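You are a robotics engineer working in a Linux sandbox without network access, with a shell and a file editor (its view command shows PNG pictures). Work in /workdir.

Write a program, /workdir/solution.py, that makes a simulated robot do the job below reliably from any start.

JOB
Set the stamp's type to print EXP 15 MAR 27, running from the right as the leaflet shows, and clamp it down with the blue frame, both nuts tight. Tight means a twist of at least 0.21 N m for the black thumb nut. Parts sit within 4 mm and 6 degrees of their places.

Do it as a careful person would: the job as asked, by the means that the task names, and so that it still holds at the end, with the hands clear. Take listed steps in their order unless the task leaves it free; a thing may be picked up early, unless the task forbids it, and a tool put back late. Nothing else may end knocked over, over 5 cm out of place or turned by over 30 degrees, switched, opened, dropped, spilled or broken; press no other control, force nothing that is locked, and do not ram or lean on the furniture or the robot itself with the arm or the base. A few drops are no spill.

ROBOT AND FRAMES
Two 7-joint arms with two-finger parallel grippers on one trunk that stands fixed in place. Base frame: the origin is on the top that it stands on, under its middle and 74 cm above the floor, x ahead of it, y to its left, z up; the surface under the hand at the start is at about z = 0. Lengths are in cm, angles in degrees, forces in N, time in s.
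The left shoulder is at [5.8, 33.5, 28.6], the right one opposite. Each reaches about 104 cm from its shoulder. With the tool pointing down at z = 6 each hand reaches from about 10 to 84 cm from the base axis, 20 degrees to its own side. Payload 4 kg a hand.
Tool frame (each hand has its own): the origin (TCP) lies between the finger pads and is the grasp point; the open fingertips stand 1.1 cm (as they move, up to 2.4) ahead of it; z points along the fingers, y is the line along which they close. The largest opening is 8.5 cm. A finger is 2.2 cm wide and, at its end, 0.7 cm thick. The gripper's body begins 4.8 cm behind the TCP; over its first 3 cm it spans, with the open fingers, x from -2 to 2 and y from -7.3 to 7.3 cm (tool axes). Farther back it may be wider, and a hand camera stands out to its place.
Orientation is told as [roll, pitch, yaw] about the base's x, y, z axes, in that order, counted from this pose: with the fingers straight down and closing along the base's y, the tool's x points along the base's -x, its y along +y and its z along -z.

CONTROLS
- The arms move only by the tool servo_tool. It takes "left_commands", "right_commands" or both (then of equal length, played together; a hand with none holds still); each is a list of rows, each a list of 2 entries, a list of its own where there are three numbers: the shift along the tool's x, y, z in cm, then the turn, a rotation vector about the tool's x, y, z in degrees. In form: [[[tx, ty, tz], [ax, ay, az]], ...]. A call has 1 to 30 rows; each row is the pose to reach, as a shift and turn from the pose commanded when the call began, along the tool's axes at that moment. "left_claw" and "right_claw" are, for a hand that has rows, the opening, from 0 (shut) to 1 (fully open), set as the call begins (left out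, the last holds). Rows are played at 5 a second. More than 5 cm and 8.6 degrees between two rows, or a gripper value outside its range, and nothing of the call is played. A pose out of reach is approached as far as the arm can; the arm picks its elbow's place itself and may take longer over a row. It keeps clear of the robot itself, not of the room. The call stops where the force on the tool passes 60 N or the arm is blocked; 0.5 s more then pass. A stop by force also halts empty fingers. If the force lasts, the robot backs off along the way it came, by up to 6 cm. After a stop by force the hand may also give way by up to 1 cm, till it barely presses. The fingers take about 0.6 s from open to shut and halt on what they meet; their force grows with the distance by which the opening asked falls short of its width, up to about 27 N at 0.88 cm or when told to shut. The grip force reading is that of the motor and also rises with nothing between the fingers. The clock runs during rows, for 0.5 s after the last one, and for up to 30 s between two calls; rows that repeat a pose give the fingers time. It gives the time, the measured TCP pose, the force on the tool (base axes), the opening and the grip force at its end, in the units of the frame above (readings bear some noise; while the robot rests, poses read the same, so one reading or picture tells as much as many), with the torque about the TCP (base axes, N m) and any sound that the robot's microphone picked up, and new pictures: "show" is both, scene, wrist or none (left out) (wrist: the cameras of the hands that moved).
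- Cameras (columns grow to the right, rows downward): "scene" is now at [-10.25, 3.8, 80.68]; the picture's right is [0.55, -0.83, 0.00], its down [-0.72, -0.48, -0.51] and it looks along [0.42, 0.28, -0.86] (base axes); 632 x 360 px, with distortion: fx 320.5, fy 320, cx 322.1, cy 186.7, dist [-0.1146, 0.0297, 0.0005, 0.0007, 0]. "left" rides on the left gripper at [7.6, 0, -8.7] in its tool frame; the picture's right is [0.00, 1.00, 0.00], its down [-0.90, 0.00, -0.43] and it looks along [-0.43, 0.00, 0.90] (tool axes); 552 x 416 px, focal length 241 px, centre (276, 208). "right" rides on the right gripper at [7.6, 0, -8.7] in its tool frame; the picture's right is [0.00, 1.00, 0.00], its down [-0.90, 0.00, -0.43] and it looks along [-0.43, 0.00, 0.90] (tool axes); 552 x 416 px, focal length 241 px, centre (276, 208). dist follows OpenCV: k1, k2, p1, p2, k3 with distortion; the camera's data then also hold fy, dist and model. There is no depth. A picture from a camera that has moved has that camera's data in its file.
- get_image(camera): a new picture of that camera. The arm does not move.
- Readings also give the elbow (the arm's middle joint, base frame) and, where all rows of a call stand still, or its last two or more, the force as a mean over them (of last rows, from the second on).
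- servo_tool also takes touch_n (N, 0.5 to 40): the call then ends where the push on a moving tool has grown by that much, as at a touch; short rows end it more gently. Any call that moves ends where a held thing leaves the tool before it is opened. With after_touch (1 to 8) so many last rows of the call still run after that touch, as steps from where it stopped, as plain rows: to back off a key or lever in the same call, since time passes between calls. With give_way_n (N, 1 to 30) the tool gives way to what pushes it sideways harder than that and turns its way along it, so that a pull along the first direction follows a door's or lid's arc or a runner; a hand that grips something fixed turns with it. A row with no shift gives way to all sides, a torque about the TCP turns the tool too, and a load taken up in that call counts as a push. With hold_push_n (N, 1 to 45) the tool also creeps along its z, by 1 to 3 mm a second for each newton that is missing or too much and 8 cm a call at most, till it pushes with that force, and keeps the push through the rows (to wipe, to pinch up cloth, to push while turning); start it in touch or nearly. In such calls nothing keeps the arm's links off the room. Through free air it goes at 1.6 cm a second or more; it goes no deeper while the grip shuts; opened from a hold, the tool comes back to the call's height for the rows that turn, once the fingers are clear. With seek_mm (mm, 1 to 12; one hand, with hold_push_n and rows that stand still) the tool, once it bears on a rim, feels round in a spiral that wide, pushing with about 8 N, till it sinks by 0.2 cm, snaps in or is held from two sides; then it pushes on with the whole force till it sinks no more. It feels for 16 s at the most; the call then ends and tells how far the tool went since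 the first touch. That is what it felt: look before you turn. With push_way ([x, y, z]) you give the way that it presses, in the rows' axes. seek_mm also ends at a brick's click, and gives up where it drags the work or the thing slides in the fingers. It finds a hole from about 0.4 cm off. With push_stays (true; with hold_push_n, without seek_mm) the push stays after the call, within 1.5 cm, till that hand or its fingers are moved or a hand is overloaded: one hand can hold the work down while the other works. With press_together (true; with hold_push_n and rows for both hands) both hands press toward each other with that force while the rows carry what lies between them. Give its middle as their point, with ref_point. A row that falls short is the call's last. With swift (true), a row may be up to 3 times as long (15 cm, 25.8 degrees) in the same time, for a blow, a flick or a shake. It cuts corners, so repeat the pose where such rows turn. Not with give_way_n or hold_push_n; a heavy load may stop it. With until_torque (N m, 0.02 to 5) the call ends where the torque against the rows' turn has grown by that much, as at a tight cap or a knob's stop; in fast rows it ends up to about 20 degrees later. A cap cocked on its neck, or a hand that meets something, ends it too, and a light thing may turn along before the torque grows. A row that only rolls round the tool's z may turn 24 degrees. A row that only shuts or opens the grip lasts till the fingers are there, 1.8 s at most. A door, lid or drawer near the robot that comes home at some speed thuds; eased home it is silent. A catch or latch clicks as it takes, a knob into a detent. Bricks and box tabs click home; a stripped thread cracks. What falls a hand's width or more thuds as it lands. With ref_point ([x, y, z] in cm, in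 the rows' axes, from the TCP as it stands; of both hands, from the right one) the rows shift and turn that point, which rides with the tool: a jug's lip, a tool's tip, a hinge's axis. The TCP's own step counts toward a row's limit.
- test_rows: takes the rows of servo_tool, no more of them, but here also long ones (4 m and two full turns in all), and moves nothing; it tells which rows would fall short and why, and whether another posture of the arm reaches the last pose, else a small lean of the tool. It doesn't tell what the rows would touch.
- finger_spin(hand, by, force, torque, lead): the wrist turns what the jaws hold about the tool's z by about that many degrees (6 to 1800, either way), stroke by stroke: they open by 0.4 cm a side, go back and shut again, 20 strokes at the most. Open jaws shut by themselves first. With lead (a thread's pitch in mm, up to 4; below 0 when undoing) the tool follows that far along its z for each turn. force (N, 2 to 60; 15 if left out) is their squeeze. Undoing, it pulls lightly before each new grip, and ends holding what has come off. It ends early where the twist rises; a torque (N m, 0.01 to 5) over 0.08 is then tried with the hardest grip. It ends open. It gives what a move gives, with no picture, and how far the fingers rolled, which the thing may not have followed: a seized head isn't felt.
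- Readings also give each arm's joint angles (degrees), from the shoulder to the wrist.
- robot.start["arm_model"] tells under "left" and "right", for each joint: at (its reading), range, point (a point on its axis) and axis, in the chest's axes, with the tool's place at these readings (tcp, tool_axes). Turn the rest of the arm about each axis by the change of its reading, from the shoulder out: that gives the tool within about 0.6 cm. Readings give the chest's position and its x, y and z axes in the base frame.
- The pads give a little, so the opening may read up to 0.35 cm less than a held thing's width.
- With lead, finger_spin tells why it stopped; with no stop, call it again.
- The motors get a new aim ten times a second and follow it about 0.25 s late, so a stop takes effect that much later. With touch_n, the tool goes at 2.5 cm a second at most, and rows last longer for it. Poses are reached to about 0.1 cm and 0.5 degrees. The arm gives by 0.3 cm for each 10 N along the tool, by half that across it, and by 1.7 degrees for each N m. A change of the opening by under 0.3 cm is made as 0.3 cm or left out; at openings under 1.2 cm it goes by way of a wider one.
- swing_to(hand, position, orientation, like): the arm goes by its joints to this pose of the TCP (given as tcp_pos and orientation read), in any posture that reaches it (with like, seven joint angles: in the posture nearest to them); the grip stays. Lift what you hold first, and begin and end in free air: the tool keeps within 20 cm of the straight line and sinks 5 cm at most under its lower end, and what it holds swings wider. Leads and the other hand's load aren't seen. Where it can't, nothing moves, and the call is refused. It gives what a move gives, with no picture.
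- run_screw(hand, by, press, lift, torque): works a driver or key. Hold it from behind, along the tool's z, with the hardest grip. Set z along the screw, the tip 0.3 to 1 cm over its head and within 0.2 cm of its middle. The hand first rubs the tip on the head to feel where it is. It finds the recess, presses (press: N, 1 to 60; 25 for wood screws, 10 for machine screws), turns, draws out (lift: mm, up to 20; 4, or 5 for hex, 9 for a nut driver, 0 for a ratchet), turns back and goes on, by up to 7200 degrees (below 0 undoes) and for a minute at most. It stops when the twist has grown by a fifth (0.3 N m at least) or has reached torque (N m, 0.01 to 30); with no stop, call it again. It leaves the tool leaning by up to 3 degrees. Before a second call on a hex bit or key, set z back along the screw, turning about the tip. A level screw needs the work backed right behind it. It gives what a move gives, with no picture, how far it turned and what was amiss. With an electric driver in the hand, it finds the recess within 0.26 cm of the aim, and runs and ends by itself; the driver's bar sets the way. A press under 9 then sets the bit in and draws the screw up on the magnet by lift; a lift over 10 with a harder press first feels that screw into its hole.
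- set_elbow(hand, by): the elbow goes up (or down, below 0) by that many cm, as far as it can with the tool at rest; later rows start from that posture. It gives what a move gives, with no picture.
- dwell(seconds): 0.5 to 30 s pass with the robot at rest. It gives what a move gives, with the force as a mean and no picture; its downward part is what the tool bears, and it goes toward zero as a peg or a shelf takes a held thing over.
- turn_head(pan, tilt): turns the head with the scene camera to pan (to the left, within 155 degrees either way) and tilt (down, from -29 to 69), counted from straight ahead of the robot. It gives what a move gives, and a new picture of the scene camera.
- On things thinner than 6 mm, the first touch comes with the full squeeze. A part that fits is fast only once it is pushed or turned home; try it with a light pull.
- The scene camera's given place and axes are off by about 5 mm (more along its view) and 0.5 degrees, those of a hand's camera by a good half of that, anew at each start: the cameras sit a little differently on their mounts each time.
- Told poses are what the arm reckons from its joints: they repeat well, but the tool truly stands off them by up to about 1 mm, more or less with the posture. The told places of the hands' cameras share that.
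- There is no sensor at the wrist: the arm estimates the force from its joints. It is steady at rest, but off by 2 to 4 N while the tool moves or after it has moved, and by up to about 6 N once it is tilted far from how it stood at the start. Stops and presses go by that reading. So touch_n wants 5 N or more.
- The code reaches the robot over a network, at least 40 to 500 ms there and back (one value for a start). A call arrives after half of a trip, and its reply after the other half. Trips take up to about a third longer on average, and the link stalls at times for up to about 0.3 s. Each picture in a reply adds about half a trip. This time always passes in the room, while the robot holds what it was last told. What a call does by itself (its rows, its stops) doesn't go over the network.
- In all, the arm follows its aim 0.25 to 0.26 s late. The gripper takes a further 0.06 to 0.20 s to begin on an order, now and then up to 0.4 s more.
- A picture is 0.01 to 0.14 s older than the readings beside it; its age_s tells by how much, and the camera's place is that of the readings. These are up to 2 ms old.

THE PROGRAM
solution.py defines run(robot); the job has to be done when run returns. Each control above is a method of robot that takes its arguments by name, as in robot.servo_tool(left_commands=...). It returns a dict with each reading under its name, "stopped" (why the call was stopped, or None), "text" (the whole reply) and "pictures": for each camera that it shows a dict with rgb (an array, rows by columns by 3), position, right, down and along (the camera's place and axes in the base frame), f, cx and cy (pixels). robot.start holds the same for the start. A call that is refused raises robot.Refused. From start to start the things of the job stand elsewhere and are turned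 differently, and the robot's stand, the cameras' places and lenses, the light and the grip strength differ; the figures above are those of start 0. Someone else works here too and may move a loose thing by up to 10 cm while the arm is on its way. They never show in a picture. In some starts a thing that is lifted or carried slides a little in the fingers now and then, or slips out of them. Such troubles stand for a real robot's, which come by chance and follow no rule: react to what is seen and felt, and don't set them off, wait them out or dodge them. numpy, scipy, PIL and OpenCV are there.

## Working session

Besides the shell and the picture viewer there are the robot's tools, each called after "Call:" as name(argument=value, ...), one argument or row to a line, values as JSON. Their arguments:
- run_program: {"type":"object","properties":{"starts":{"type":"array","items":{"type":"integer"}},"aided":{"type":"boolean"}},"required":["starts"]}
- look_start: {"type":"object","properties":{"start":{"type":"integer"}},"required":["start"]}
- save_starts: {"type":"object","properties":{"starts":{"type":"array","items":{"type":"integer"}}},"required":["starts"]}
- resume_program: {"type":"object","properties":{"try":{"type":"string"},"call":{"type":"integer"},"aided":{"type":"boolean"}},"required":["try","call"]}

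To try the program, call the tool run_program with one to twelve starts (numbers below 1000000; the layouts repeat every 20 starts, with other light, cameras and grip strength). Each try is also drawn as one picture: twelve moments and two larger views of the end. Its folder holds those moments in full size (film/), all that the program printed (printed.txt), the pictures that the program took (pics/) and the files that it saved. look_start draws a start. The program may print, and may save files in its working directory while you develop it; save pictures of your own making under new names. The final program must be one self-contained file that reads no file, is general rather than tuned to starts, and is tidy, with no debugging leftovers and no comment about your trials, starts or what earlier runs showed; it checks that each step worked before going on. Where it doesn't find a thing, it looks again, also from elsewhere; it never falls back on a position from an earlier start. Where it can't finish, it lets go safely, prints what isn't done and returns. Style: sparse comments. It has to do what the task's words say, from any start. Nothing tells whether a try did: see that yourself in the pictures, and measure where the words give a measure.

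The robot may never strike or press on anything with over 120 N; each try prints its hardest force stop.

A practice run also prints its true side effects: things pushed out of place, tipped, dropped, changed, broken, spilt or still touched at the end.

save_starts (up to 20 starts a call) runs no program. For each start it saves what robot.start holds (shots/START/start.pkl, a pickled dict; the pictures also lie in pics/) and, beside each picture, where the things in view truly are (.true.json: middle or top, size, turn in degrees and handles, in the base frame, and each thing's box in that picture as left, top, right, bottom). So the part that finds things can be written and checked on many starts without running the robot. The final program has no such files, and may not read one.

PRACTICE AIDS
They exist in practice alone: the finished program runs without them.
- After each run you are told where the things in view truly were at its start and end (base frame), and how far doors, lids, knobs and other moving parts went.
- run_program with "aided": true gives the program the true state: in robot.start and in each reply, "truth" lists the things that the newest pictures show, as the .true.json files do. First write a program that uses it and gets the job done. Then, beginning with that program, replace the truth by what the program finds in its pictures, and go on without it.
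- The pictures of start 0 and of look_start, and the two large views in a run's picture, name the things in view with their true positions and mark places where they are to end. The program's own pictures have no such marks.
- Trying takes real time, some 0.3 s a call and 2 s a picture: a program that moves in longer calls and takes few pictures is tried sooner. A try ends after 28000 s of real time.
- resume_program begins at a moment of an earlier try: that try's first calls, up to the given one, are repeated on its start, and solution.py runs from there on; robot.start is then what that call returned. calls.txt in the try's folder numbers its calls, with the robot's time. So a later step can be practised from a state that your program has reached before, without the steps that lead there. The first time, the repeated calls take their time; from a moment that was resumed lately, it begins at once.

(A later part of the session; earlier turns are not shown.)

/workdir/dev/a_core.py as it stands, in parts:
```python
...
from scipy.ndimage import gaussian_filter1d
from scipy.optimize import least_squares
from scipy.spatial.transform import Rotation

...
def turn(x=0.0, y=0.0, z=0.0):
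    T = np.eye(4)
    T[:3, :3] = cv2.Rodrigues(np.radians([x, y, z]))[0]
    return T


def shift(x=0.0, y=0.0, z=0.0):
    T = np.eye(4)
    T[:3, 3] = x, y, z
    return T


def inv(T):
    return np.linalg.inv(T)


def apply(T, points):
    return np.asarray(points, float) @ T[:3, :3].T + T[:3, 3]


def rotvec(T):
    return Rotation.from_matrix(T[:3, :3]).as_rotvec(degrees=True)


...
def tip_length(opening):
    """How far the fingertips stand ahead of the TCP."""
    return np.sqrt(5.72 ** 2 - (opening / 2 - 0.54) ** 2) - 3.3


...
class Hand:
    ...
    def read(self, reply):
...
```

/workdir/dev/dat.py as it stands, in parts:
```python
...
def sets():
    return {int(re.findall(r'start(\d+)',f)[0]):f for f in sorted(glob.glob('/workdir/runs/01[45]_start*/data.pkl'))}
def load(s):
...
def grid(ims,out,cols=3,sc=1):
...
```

View /tmp/m.png

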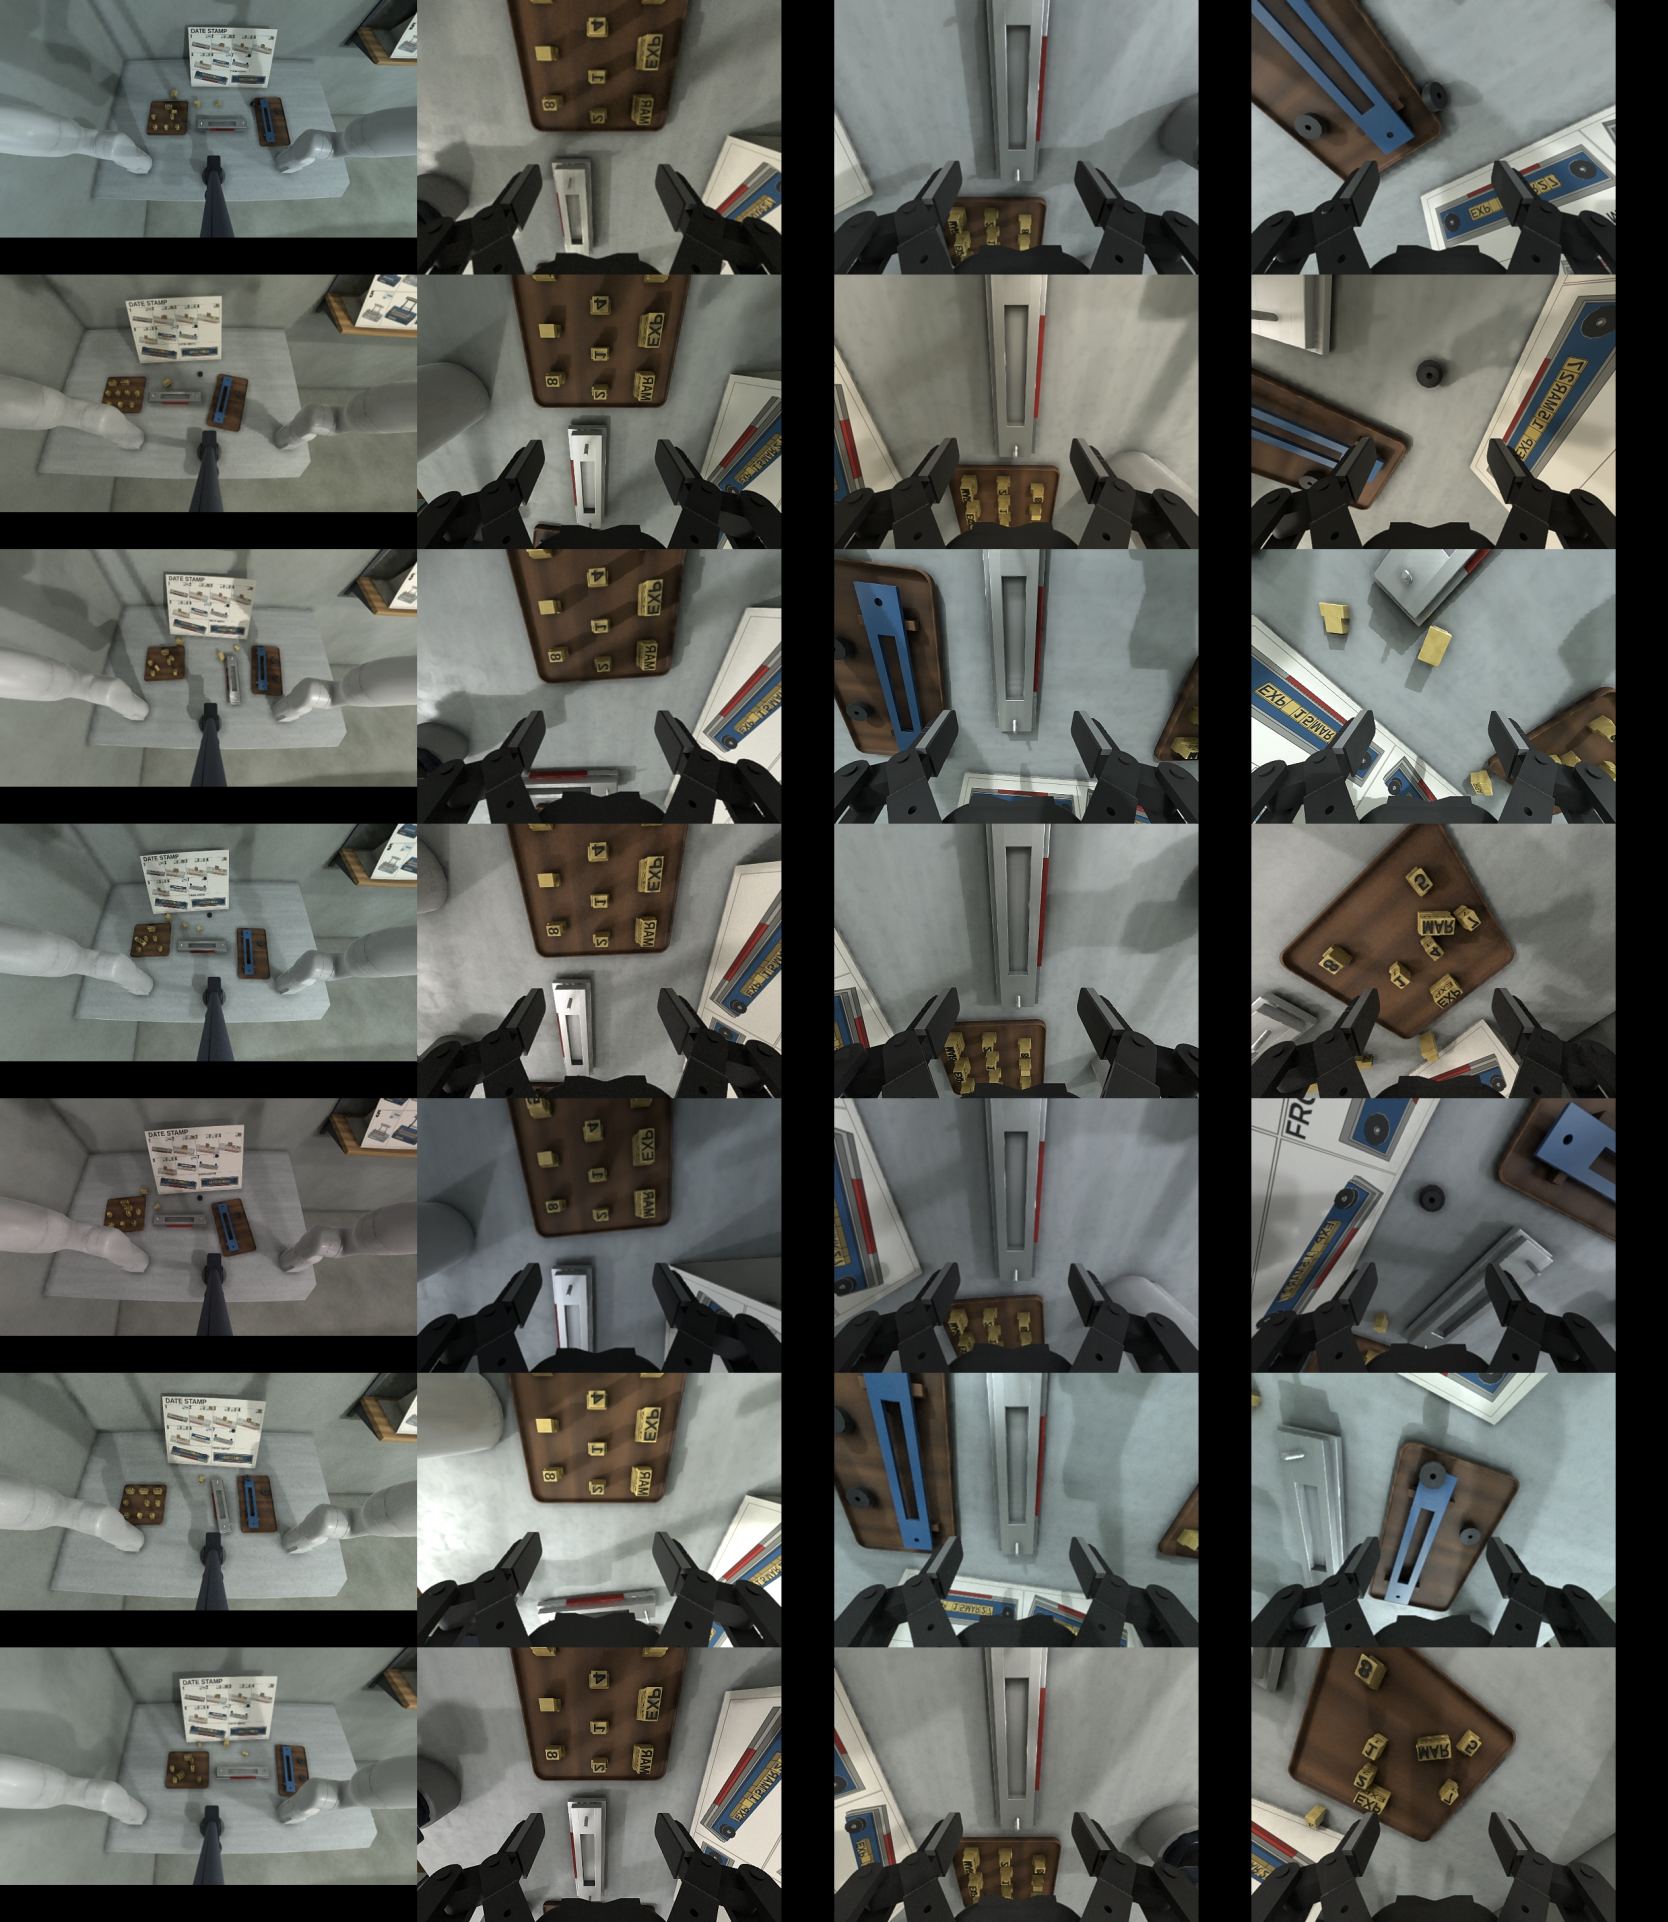

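```bash
cd /workdir/dev; cat > b_see.py <<'E'


# ---------------------------------------------------------------- parts

def box(x0, x1, y0, y1, z0, z1):
    return np.array([(x, y, z) for x in (x0, x1) for y in (y0, y1) for z in (z0, z1)], float)


def disc(radius, z0, z1, x=0.0, sides=20):
    angles = np.linspace(0, 2 * np.pi, sides, endpoint=False)
    return np.array([(x + radius * np.cos(a), radius * np.sin(a), z) for a in angles for z in (z0, z1)])


def gripper_solids(opening):
    """Convex pieces of the gripper in the tool frame: pads first, then links and palm."""
    y, z = opening / 2, tip_length(opening)
    halves = [box(-1.1, 1.1, y, y + 0.75, z - 3.75, z),
              box(-0.7, 0.7, y + 0.7, y + 1.4, z - 3.75, z - 0.6),
              box(-1.4, 1.4, y, y + 2.0, z - 5.2, z - 3.6),
              np.r_[box(-2, 2, y - 0.1, y + 1.8, z - 5.6, z - 5.2), box(-2, 2, 0.6, 2.2, -8.6, -8)],
              np.r_[box(-1.4, 1.4, y + 1.2, y + 3.3, z - 5.6, z - 4.2), box(-1.4, 1.4, 3, 6.9, -8.6, -7.4)]]
    return [solid * [1, side, 1] for solid in halves for side in (1, -1)] + [box(-3, 3, -3.7, 3.7, -8.6, -7.0)]


# ---------------------------------------------------------------- pictures

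def ramp(value, low, high):
    return np.clip((value - low) / (high - low), 0, 1)


class View:
    """A picture with its camera, and how much each pixel looks like each material."""

    def __init__(self, picture, camera, tool=None, opening=None):
        self.rgb = picture['rgb'].astype(np.float32)
        self.size = np.array(self.rgb.shape[1::-1])
        self.focus = np.array([picture['f'], picture.get('fy', picture['f'])])
        self.centre = np.array([picture['cx'], picture['cy']]) - 0.5
        self.dist = picture.get('dist')
        self.camera, self.tool, self.opening = camera, tool, opening
        self.clear = np.ones(self.rgb.shape[:2], np.float32)
        if tool is not None:
            self.clear -= self.cover([apply(tool, solid) for solid in gripper_solids(opening)], fine=1) > 0
            self.clear = cv2.erode(self.clear, np.ones((5, 5)))
        soft = cv2.GaussianBlur(self.rgb, (0, 0), 0.7) + 3
        grey = self.table_colour(soft)
        red, green, blue = np.moveaxis(np.log(soft / grey), 2, 0)
        self.warm, self.yellow, self.light = red - green, green - blue, np.exp(green)

    def table_colour(self, soft):
        pixels = soft[::4, ::4][self.clear[::4, ::4] > 0]
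        for limit in (0.2, 0.1):
            tint = np.log(pixels / pixels[:, 1:2])
            middle = np.median(tint, axis=0) if limit < 0.2 else 0
            pixels = pixels[np.abs(tint - middle).max(axis=1) < limit]
        return np.median(pixels[pixels[:, 1] >= np.median(pixels[:, 1])], axis=0)

    def depth(self, points):
        return (np.asarray(points) - self.camera[:3, 3]) @ self.camera[:3, 2]

    def project(self, points):
        local = (np.asarray(points) - self.camera[:3, 3]) @ self.camera[:3, :3]
        flat = local[..., :2] / np.maximum(local[..., 2:], 0.5)
        if self.dist is not None:
            k1, k2, p1, p2, k3 = self.dist
            x, y = flat[..., 0], flat[..., 1]
            r2 = x * x + y * y
            gain = 1 + r2 * (k1 + r2 * (k2 + r2 * k3))
            flat = np.stack([x * gain + 2 * p1 * x * y + p2 * (r2 + 2 * x * x),
                             y * gain + 2 * p2 * x * y + p1 * (r2 + 2 * y * y)], axis=-1)
        return flat * self.focus + self.centre

    def sample(self, layer, points):
        """The layer's values where the points (a grid of them) show."""
        pixels = np.clip(self.project(points), -9, 9999).astype(np.float32)
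        return cv2.remap(layer, pixels[..., 0], pixels[..., 1], cv2.INTER_LINEAR)

    def cover(self, solids, window=None, fine=4):
        """The share of each pixel of the window that the convex solids cover."""
        corner, size = window or ((0, 0), self.size)
        canvas = np.zeros((size[1] * fine, size[0] * fine), np.uint8)
        for solid in solids:
            pixels = (self.project(solid) - corner + 0.5) * fine - 0.5
            cv2.fillConvexPoly(canvas, cv2.convexHull(np.round(np.clip(pixels, -2e4, 2e4) * 8).astype(np.int32)), 255, shift=3)
        return cv2.resize(canvas, tuple(size), interpolation=cv2.INTER_AREA) / np.float32(255)
E
cat > lib.py <<'E'
import numpy as np
exec(open('/workdir/dev/a_core.py').read()); exec(open('/workdir/dev/b_see.py').read())
from dat import *
np.set_printoptions(precision=3,suppress=True,linewidth=170)
def V(p): return View(p,p['C'],p.get('pose'),p.get('opening'))
def TT(t): return shift(t['centre'][0],t['centre'][1],t['foot_top_z'][0])@turn(z=t['yaw'])
E
python3 - <<'E'
from lib import *
ims=[];plots=[]
for s in sets():
    D=load(s)
    for p in [[p for p in D if p['tag']=='tray'][0],[p for p in D if p['tag']=='frame'][0],[p for p in D if p['tag']=='end'][0]]:
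        v=V(p); H=np.zeros((300,300),np.float32)
        m=v.clear>0
        np.add.at(H,(np.clip(199-v.yellow[m]*150,0,299).astype(int),np.clip(120+v.warm[m]*150,0,299).astype(int)),1)
        I=np.repeat((np.log1p(H)*60)[...,None],3,2); I[199::-75,:,0]+=90; I[:,45::75,0]+=90; plots.append(I)
grid(plots,'/tmp/m.png',6)
D=load(21); ims=[]
for p in [[p for p in D if p['tag'].startswith(t)][0] for t in ('tray','hover','held')]:
    v=V(p); ims.append(255*(v.rgb/255)**.6*(1-np.array([0,.3,.3])*(1-v.clear[...,None])))
grid(ims,'/tmp/n.png',3)
E
```

```text
(no output)
```

View /tmp/m.png

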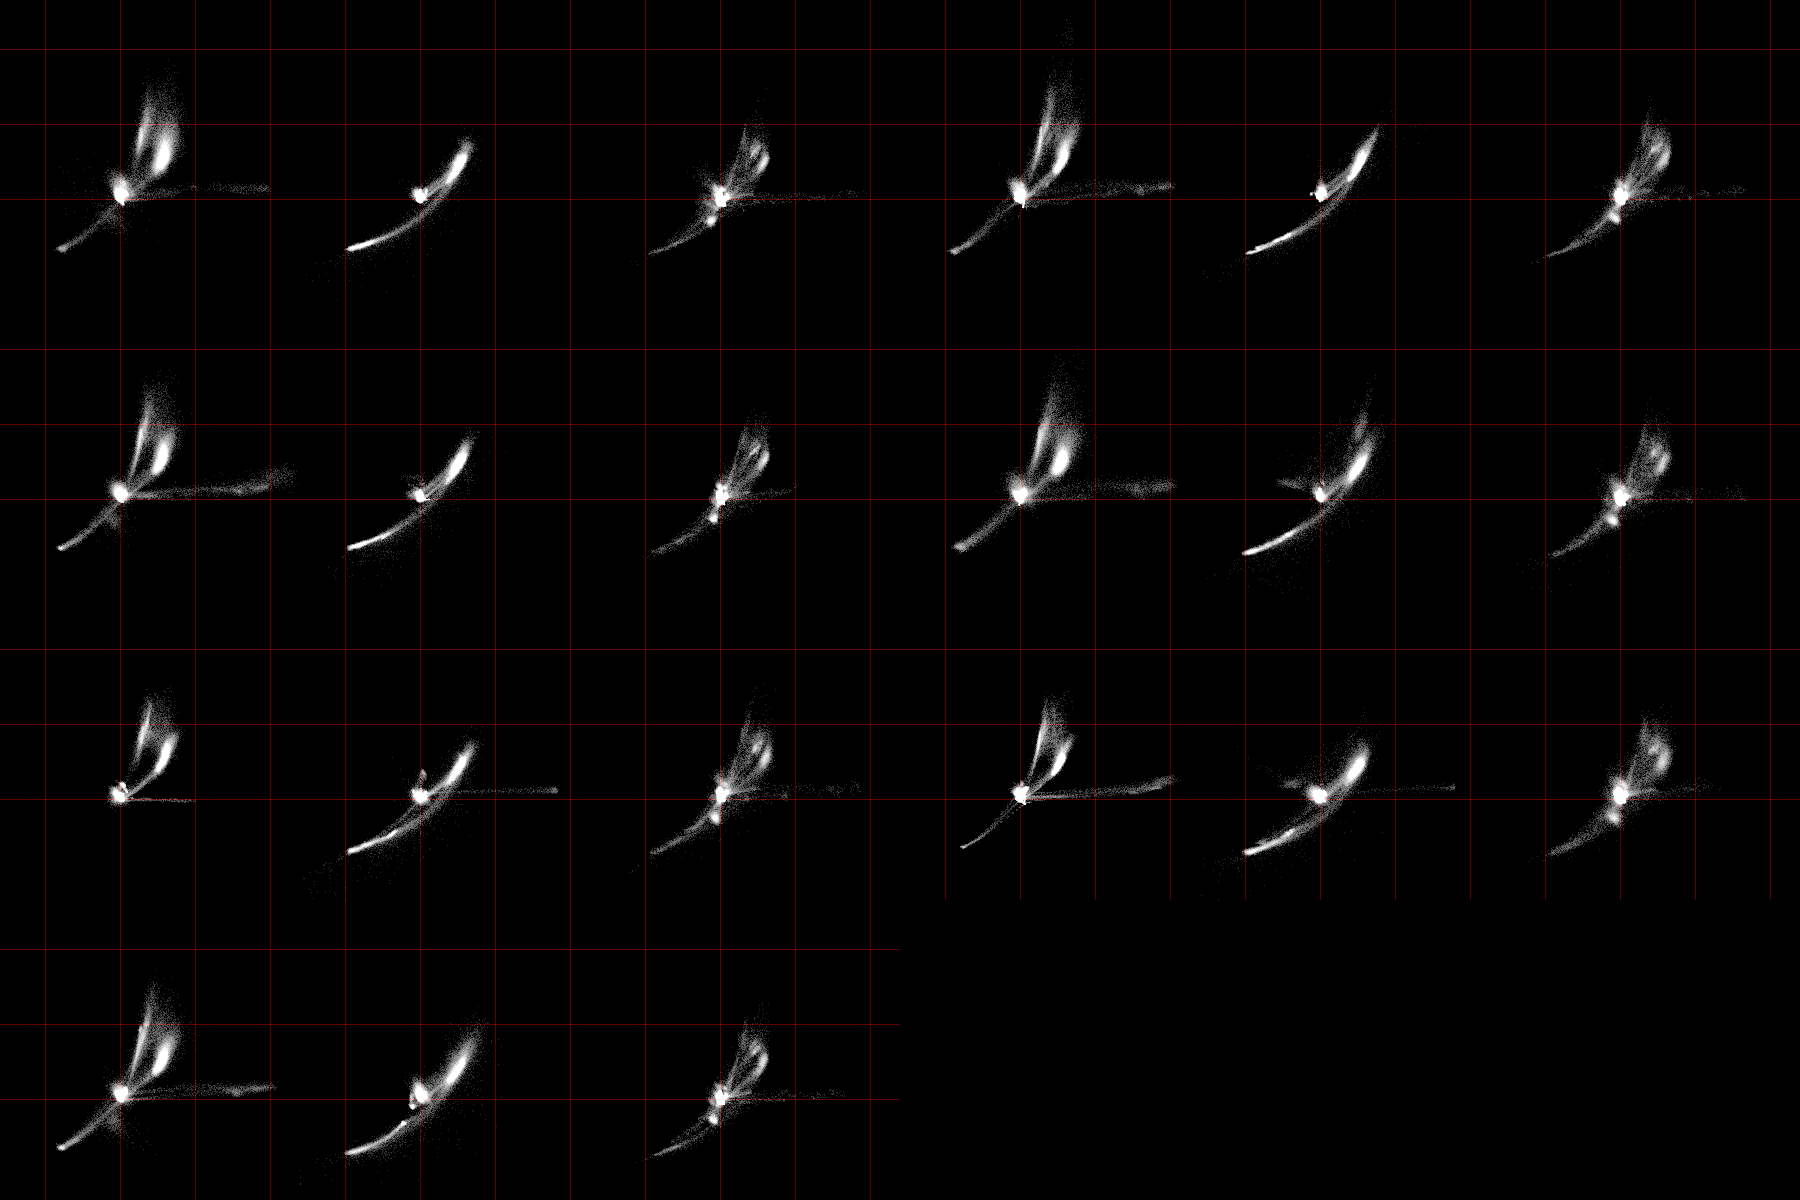

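View /tmp/n.png

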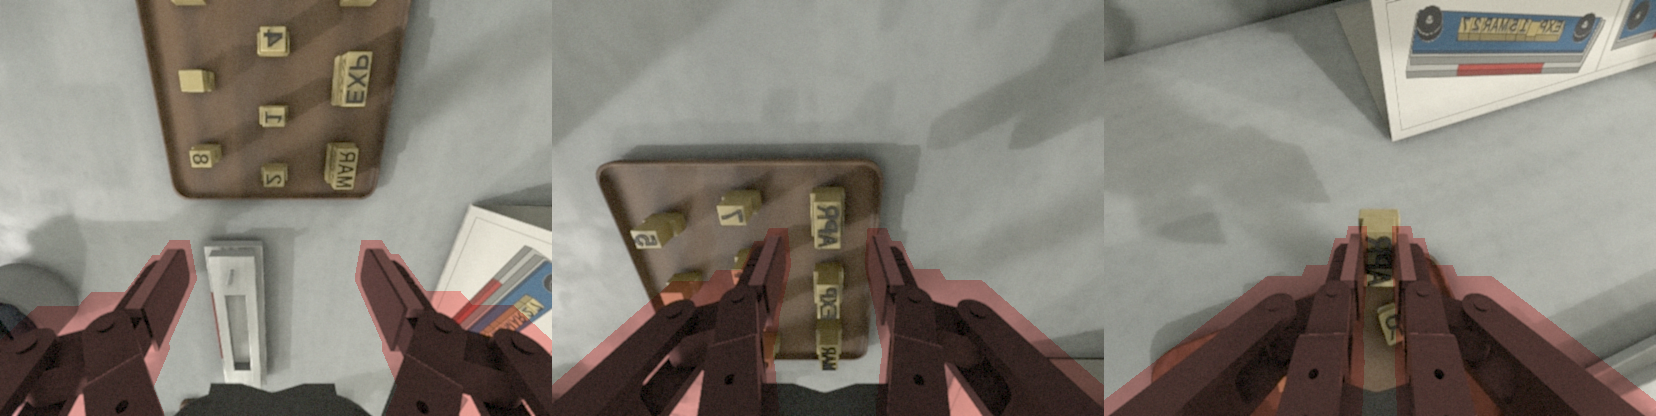

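```bash
cd /workdir/dev; python3 - <<'E'
s=open('b_see.py').read()
s=s.replace("box(-3, 3, -3.7, 3.7, -8.6, -7.0)","box(-3, 3, -3.7, 3.7, -8.6, -6.0)")
s=s.replace("""        self.warm, self.yellow, self.light = red - green, green - blue, np.exp(green)
""","""        warm, yellow = red - green, green - blue
        self.brass = np.minimum(ramp(yellow - 1.25 * warm, 0.02, 0.16), ramp(yellow, 0.08, 0.3))
        self.red = ramp(warm - yellow, 0.15, 0.55)
        self.blue = ramp(-warm - 0.5 * yellow, 0.1, 0.4)
        self.brown = np.minimum(ramp(warm, 0.08, 0.2), ramp(yellow, 0.06, 0.16))
        self.black = ramp(-np.maximum(red, blue), 0.45, 0.85) * (1 - ramp(warm, 0.05, 0.2)) * (1 - self.brass) * (1 - self.blue)
""")
open('b_see.py','w').write(s)
E
python3 - <<'E'
from lib import *
ims=[]
for s in (21,33,35,36):
    D=load(s)
    for p in [[p for p in D if p['tag']=='tray'][0],[p for p in D if p['tag']=='frame'][0],[p for p in D if p['tag'].startswith('drop')][-1],[p for p in D if p['tag']=='end'][0]]:
        v=V(p); I=v.brass[...,None]*[255,255,0]+v.red[...,None]*[255,0,0]+v.blue[...,None]*[0,0,255]+v.black[...,None]*[0,255,255]+v.brown[...,None]*[70,30,0]
        ims.append((I*v.clear[...,None])[:360,:552])
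grid(ims,'/tmp/m.png',4,.85)
E
```

```text
(no output)
```

View /tmp/m.png

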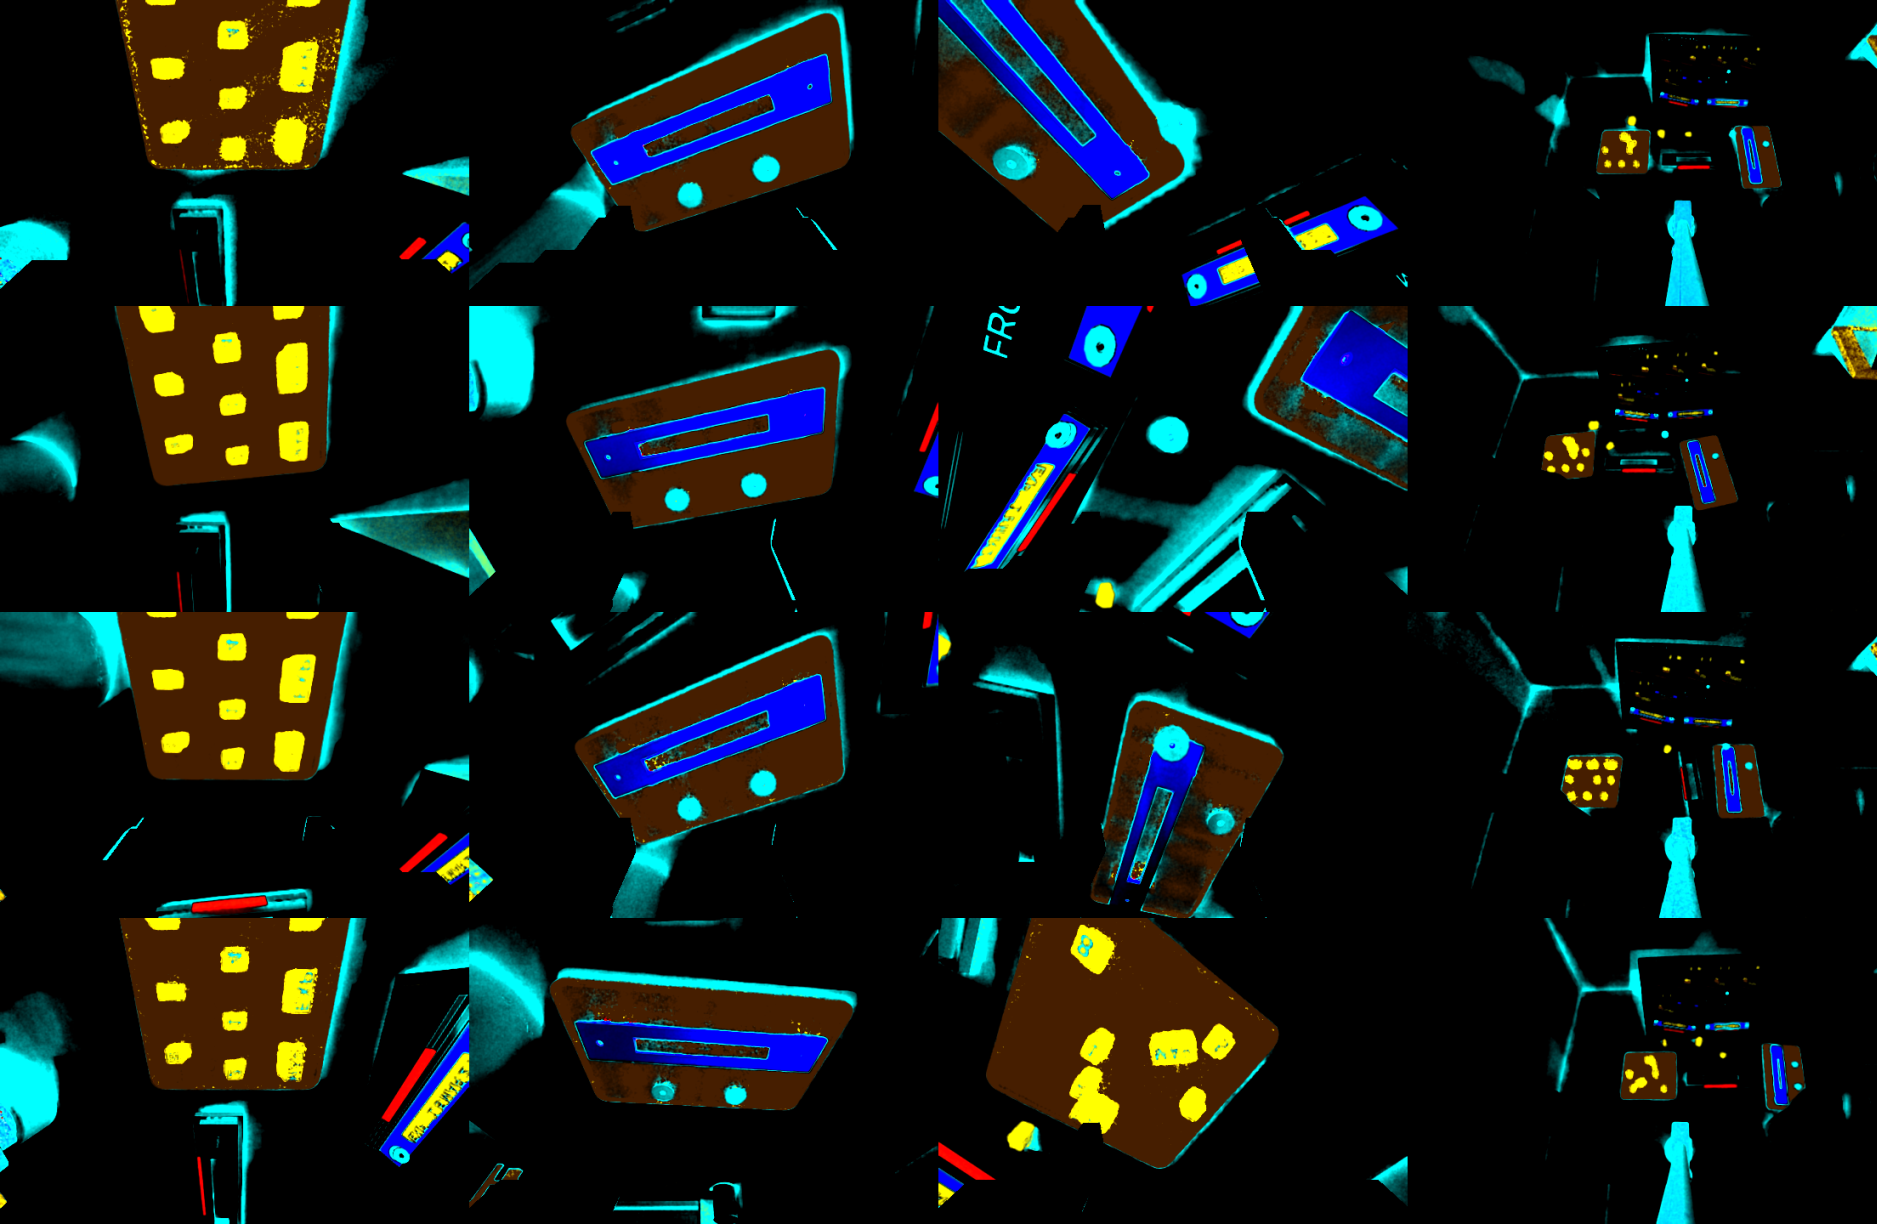

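```bash
cd /workdir/dev; python3 - <<'E'
s=open('a_core.py').read()
s=s.replace("from scipy.optimize import least_squares\n","from scipy.spatial import ConvexHull\n")
open('a_core.py','w').write(s)
s=open('b_see.py').read()
s=s.replace("ramp(yellow - 1.25 * warm, 0.02, 0.16)","ramp(yellow - 1.25 * warm, 0.05, 0.19)")
s=s.replace('''def gripper_solids(opening):''','''def ring(points):
    points = np.array(points, float)
    return list(zip(points, np.roll(points, -1, axis=0)))


def rectangle(x, y, z):
    return ring([(-x, -y, z), (x, -y, z), (x, y, z), (-x, y, z)])


def circle(radius, z, x=0.0, sides=20):
    return ring(disc(radius, z, z, x, sides)[::2])


class Shape:
    """Convex solids, and the edges that show on them in stretches of about `stretch` cm."""

    def __init__(self, solids, edges=(), stretch=1.0):
        self.solids = solids
        self.planes = [np.unique(ConvexHull(solid).equations.round(5), axis=0) for solid in solids]
        self.corners = np.vstack(solids)
        self.middle = (self.corners.min(axis=0) + self.corners.max(axis=0)) / 2
        self.radius = np.linalg.norm(self.corners - self.middle, axis=1).max()
        stretches = []
        for a, b in np.array(edges, float):
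            count = max(1, round(np.linalg.norm(b - a) / stretch))
            stretches += [[a + (b - a) * (k + s) / count for s in (0.12, 0.88)] for k in range(count)]
        self.edges = np.array(stretches)

    def distance(self, points):
        """How far the points are outside the shape, at least; negative inside."""
        return np.min([(points @ planes[:, :3].T + planes[:, 3]).max(axis=-1) for planes in self.planes], axis=0)

    def hides(self, points, eye):
        hidden = np.zeros(len(points), bool)
        for planes in self.planes:
            start, end = points @ planes[:, :3].T + planes[:, 3] + 0.02, planes[:, :3] @ eye + planes[:, 3] + 0.02
            crossing = start / np.where(np.abs(start - end) < 1e-9, 1e-9, start - end)
            enters = np.where(start > end, crossing, 0).max(axis=1)
            leaves = np.where(start > end, 1, crossing).min(axis=1)
            hidden |= np.maximum(enters, 0) < np.minimum(leaves, 1)
        return hidden


def type_shape(width, height):
    x = width / 2
    profile = [(-1.1, 0), (1.1, 0), (1.1, 1.2), (0.8, 1.2), (0.8, height), (-0.8, height), (-0.8, 1.2), (-1.1, 1.2)]
    edges = [edge for side in (-x, x) for edge in ring([(side, y, z) for y, z in profile])]
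    edges += [((-x, y, z), (x, y, z)) for y, z in profile]
    return Shape([box(-x, x, -1.1, 1.1, 0, 1.2), box(-x, x, -0.8, 0.8, 0, height)], edges, 0.7)


def holder_shape():
    solids = [box(-12.2, 12.2, -3, 3, 0, 1.4), box(-11.8, -6.7, -2.3, 2.3, 0, 2.6), box(6.7, 11.8, -2.3, 2.3, 0, 2.6),
              box(-11.8, 11.8, -2.3, -1.15, 0, 2.6), box(-11.8, 11.8, 1.15, 2.3, 0, 2.6),
              disc(0.28, 2.6, 4.8, -STUD, 8), disc(0.28, 2.6, 4.8, STUD, 8)]
    edges = rectangle(12.2, 3, 1.4) + rectangle(11.8, 2.3, 2.6) + rectangle(6.7, 1.15, 2.6) + rectangle(6.7, 1.15, 1.4)
    edges += [((-6, -3, 0), (6, -3, 0)), ((-6, -2.3, 1.4), (6, -2.3, 1.4))]
    edges += [edge for x in (-6, 6) for edge in (((x, -3, 0), (x, -3, 1.4)), ((x, -2.3, 1.4), (x, -3, 1.4)))]
    return Shape(solids, edges)


def frame_shape():
    solids = [box(-11.6, -6.8, -2, 2, 0, 0.5), box(6.8, 11.6, -2, 2, 0, 0.5),
              box(-11.6, 11.6, -2, -0.9, 0, 0.5), box(-11.6, 11.6, 0.9, 2, 0, 0.5)]
    edges = [edge for z in (0, 0.5) for edge in rectangle(11.6, 2, z) + rectangle(6.8, 0.9, z)]
    return Shape(solids, edges + circle(0.38, 0.5, -STUD, 6) + circle(0.38, 0.5, STUD, 6))


def pads_shape(opening):
    y, z = opening / 2, tip_length(opening)
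    edges = ring([(1.1, y, z), (-1.1, y, z), (-1.1, y, z - 3.75), (1.1, y, z - 3.75)])[:2]
    edges += [((1.1, y, z), (1.1, y + 0.75, z)), ((1.1, y + 0.75, z), (1.1, y + 0.75, z - 3.3))]
    return Shape(gripper_solids(opening)[:2], np.r_[edges, np.multiply(edges, [1, -1, 1])], 0.7)


def gripper_solids(opening):''')
s=s.replace('''

# ---------------------------------------------------------------- pictures
''','''

STUD = 10.0
HOLDER, FRAME = holder_shape(), frame_shape()
NUT = Shape([disc(1.4, 0, 1.4)], circle(1.4, 0) + circle(1.4, 1.4) + circle(0.32, 0, sides=6) + circle(0.32, 1.4, sides=6))
WORD, DIGIT, BLANK = type_shape(3.3, 2.6), type_shape(1.3, 2.6), type_shape(1.3, 2.3)


# ---------------------------------------------------------------- pictures
''')
s+='''
    def shows(self, points):
        """Which points are in the picture and not behind the gripper."""
        return (self.depth(points) > 3) & (self.sample(self.clear, points[None])[0] > 0.99)

    def edges_near(self, a, b, reach):
        """For stretches from pixel a to pixel b: a point on the nearest real edge, its normal and its strength."""
        length = np.linalg.norm(b - a, axis=1)
        normal = (b - a)[:, ::-1] * [-1, 1] / np.maximum(length, 1e-6)[:, None]
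        offsets = np.arange(-reach - 3, reach + 3.1, 0.25)
        along = a[:, None] + (b - a)[:, None] * np.linspace(0.05, 0.95, 8)[:, None]
        grid = (along[:, :, None] + normal[:, None, None] * offsets[:, None]).reshape(-1, len(offsets), 2)
        profile = cv2.remap(self.rgb, *np.moveaxis(grid.astype(np.float32), 2, 0), cv2.INTER_CUBIC,
                            borderMode=cv2.BORDER_REPLICATE).reshape(len(a), 8, -1, 3).mean(axis=1)
        slope = gaussian_filter1d(4 * np.linalg.norm(gaussian_filter1d(profile, 2, axis=1, order=1), axis=2), 2, axis=1)
        peaks = (slope[:, 1:-1] >= slope[:, :-2]) & (slope[:, 1:-1] > slope[:, 2:]) & (np.abs(offsets[1:-1]) <= reach)
        merit = peaks * np.sqrt(slope[:, 1:-1]) * np.exp(-(offsets[1:-1] / reach) ** 2)
        best = merit.argmax(axis=1) + 1
        before, peak, after = (slope[np.arange(len(a)), best + k] for k in (-1, 0, 1))
        offset = offsets[best] + 0.125 * np.clip((before - after) / np.minimum(before - 2 * peak + after, -1e-9), -2, 2)
        strength = (merit.max(axis=1) > 0) * ramp(peak, 1.5, 9.5) * np.sqrt(np.minimum(1, length / 8))
        return (a + b) / 2 + normal * offset[:, None], normal, strength


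# ---------------------------------------------------------------- fitting

LEVEL = (1, 1, 0.05, 0.01, 0.01, 10)
LOOSE = (1, 1, 1, 20, 20, 20)


def nudged(pose, pivot, step):
    return shift(*(pivot + step[:3])) @ turn(*step[3:]) @ shift(*-pivot) @ pose


def improve(errors, step, spread, probe, scale):
    """One robust Gauss-Newton round on a pose step whose expected size is `spread`."""
    now = errors(step)
    slopes = np.zeros((len(now), 6))
    for k in np.flatnonzero(np.array(spread) > 0.02):
        change = np.eye(6)[k] * probe[k]
        slopes[:, k] = (errors(step + change) - errors(step - change)) / (2 * probe[k])
    weighted = slopes.T / (1 + (now / scale) ** 2)
    prior = np.diag(1 / np.square(spread))
    return step - np.linalg.solve(weighted @ slopes + prior, weighted @ now + prior @ step)


def fit_edges(views, shape, pose, spread, reaches=(3, 2, 1.5), others=(), pivot=None):
    """Moves the pose till the shape's edges lie on those in the views; also tells the share that do."""
    pivot = apply(pose, shape.middle) if pivot is None else pivot
    step, found = np.zeros(6), []

    def errors(step):
        middles = apply(nudged(pose, pivot, step), shape.edges.mean(axis=1))
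        return np.concatenate([((view.project(middles[shown]) - point) * normal).sum(axis=1) * strength
                               for view, shown, point, normal, strength in found]) / 0.5

    for reach in reaches:
        current, found = nudged(pose, pivot, step), []
        ends = apply(current, shape.edges).reshape(-1, 3)
        for view in views:
            shown = view.shows(ends)
            for blocker, place in [(shape, current), *others]:
                shown &= ~blocker.hides(apply(inv(place), ends), apply(inv(place), view.camera[:3, 3]))
            shown = shown.reshape(-1, 2).all(axis=1)
            if shown.any():
                pixels = view.project(ends.reshape(-1, 2, 3)[shown])
                found.append((view, shown, *view.edges_near(pixels[:, 0], pixels[:, 1], reach)))
        if not found:
            return pose, 0.0
        for _ in range(3):
            step = improve(errors, step, spread, (0.01,) * 3 + (0.1,) * 3, reach / 2)
    strength = np.concatenate([item[4] for item in found])
    near = np.abs(errors(step)) * 0.5 < 0.8 * strength
    return nudged(pose, pivot, step), float(np.sum(strength * near) / (len(strength) + 3))
'''
open('b_see.py','w').write(s)
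E
cat >> lib.py <<'E'
def overlay(v,items,sc=3,half=None,gam=.7):
    im=(255*(cv2.resize(v.rgb,None,fx=sc,fy=sc,interpolation=cv2.INTER_CUBIC).clip(0,255)/255)**gam).astype(np.uint8)
    for shape,pose in items:
        e=apply(pose,shape.edges); ok=~shape.hides(shape.edges.mean(1),apply(inv(pose),v.camera[:3,3]))
        for a,b in (v.project(e[ok])+.5)*sc-.5: cv2.line(im,tuple(((a*.75+b*.25)*16).astype(int)),tuple(((a*.25+b*.75)*16).astype(int)),(0,255,0),1,cv2.LINE_AA,4)
    if half:
        c=(v.project(apply(items[0][1],items[0][0].middle))*sc).astype(int); h=half*sc
        im=np.pad(im,((h,h),(h,h),(0,0)))[max(c[1],0):max(c[1],0)+2*h,max(c[0],0):max(c[0],0)+2*h]
    return im
def padcal(ps,shape=None):
    vs=[View(p,p['M']) for p in ps]
    G,q=fit_edges(vs,shape or pads_shape(8.5),np.eye(4),(.3,.3,.3,.3,.3,.3),(12,8,5,3,2,1.5),pivot=ps[0]['M'][:3,3])
    return inv(G)@ps[0]['M'],q,G,vs
E
cat > t1.py <<'E'
from lib import *
from scipy.optimize import least_squares
out={};ims=[]
for s in sets():
    D=load(s); H0=TT([p for p in D if p['tag']=='holder'][0]['truth']['type holder'])
    for n in('left','right'):
        ps=[p for p in D if p['cam']==n and p['tag']=='holder']; M=ps[0]['M']
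        Mc,q,G,vs=padcal(ps); ims.append(overlay(vs[0],[(pads_shape(8.5),G)])[220*3:345*3,130*3:420*3])
        vs=[View(p,p['pose']@Mc,p['pose'],8.5) for p in ps]
        r=[fit_edges([v],HOLDER,H0,(1,1,.3,.01,.01,10),(5,3,2,1.5)) for v in vs]
        d=inv(M)@Mc
        print(s,n[0],'q%.2f'%q,d[:3,3].round(2),rotvec(d).round(2),'|',' '.join('(%.2f %.2f %.2f %.2f q%.2f)'%(*(inv(H0)@H)[:3,3],rotvec(inv(H0)@H)[2],q) for H,q in r))
grid(ims[:6],'/tmp/m.png',2)
E
python3 t1.py
```

```text
21 l q0.58 [-0.13  0.18  0.21] [ 0.25 -0.02  0.14] | (0.19 0.04 -0.04 -0.32 q0.84) (0.08 0.14 -0.08 -0.34 q0.83) (-0.16 0.07 0.02 -0.29 q0.87)
21 r q0.56 [ 0.01 -0.09  0.38] [ 0.36  0.07 -0.18] | (0.19 0.07 0.03 0.38 q0.82) (0.01 0.20 -0.05 0.29 q0.77) (-0.20 0.03 -0.02 0.32 q0.87) (0.00 -0.09 -0.05 0.31 q0.81)
20 l q0.56 [ 0.14 -0.05  0.  ] [ 0.33 -0.05 -0.2 ] | (0.20 -0.04 -0.08 -0.08 q0.78) (0.04 0.13 -0.07 -0.09 q0.91) (-0.10 -0.04 -0.11 -0.12 q0.84)
20 r q0.54 [-0.01 -0.2   0.1 ] [ 0.25 -0.01  0.17] | (0.07 0.04 -0.04 -0.04 q0.95) (-0.01 0.11 -0.05 -0.19 q0.77) (-0.14 0.05 -0.03 -0.09 q0.76) (-0.03 -0.07 -0.10 -0.01 q0.81)
24 l q0.54 [0.14 0.15 0.25] [ 0.26 -0.07 -0.35] | (0.01 -0.03 -0.14 0.27 q0.72) (-0.06 0.10 -0.12 0.31 q0.76) (-0.16 0.02 -0.11 0.30 q0.70) (-0.12 -0.06 -0.11 0.33 q0.85)
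24 r q0.56 [-0.07  0.    0.01] [ 0.06 -0.02  0.11] | (0.04 -0.02 -0.10 0.05 q0.69) (-0.06 -0.15 -0.07 0.06 q0.80)
27 l q0.56 [ 0.11 -0.12  0.3 ] [ 0.19 -0.14 -0.12] | (0.14 -0.21 0.32 0.00 q0.76) (0.02 -0.01 -0.08 0.10 q0.43) (-0.30 0.23 0.22 -0.01 q0.83)
27 r q0.55 [-0.19 -0.16  0.25] [0.24 0.09 0.33] | (0.22 -0.02 -0.03 -0.34 q0.78) (0.02 0.15 -0.08 -0.26 q0.84) (-0.10 -0.00 -0.07 -0.41 q0.85) (0.07 -0.15 -0.08 -0.28 q0.71)
33 l q0.50 [ 0.21 -0.19 -0.26] [ 0.29 -0.11 -0.17] | (0.13 -0.05 -0.10 -0.07 q0.78) (0.05 0.11 -0.12 -0.20 q0.76) (-0.19 0.04 -0.07 -0.09 q0.85)
33 r q0.54 [ 0.13 -0.14  0.08] [0.35 0.05 0.04] | (0.11 0.04 -0.04 0.02 q0.86) (0.00 0.12 -0.09 0.06 q0.79) (-0.21 -0.06 -0.03 0.01 q0.81) (0.01 -0.16 -0.13 0.09 q0.71)
35 l q0.56 [ 0.03 -0.18 -0.49] [ 0.15 -0.04  0.03] | (0.12 -0.08 -0.09 0.09 q0.70) (-0.07 0.07 -0.09 0.11 q0.89) (-0.18 -0.06 -0.17 0.18 q0.71) (-0.12 -0.18 -0.09 0.27 q0.75)
35 r q0.64 [-0.09  0.14 -0.58] [-0.07  0.01  0.06] | (0.17 0.16 0.47 0.34 q0.65) (-0.08 -0.11 -0.16 -1.28 q0.29) (-0.03 -0.02 -0.07 0.39 q0.46)
36 l q0.54 [-0.03 -0.22 -0.21] [ 0.22 -0.03  0.06] | (0.19 -0.04 -0.08 0.08 q0.81) (-0.00 0.17 -0.11 -0.05 q0.76) (-0.24 0.01 -0.08 0.03 q0.78)
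36 r q0.56 [-0.05 -0.25  0.04] [0.13 0.03 0.01] | (0.09 0.02 0.03 -0.14 q0.76) (-0.06 0.12 -0.04 -0.08 q0.82) (-0.15 0.02 -0.05 -0.16 q0.84) (-0.06 -0.05 -0.05 -0.01 q0.78)
```

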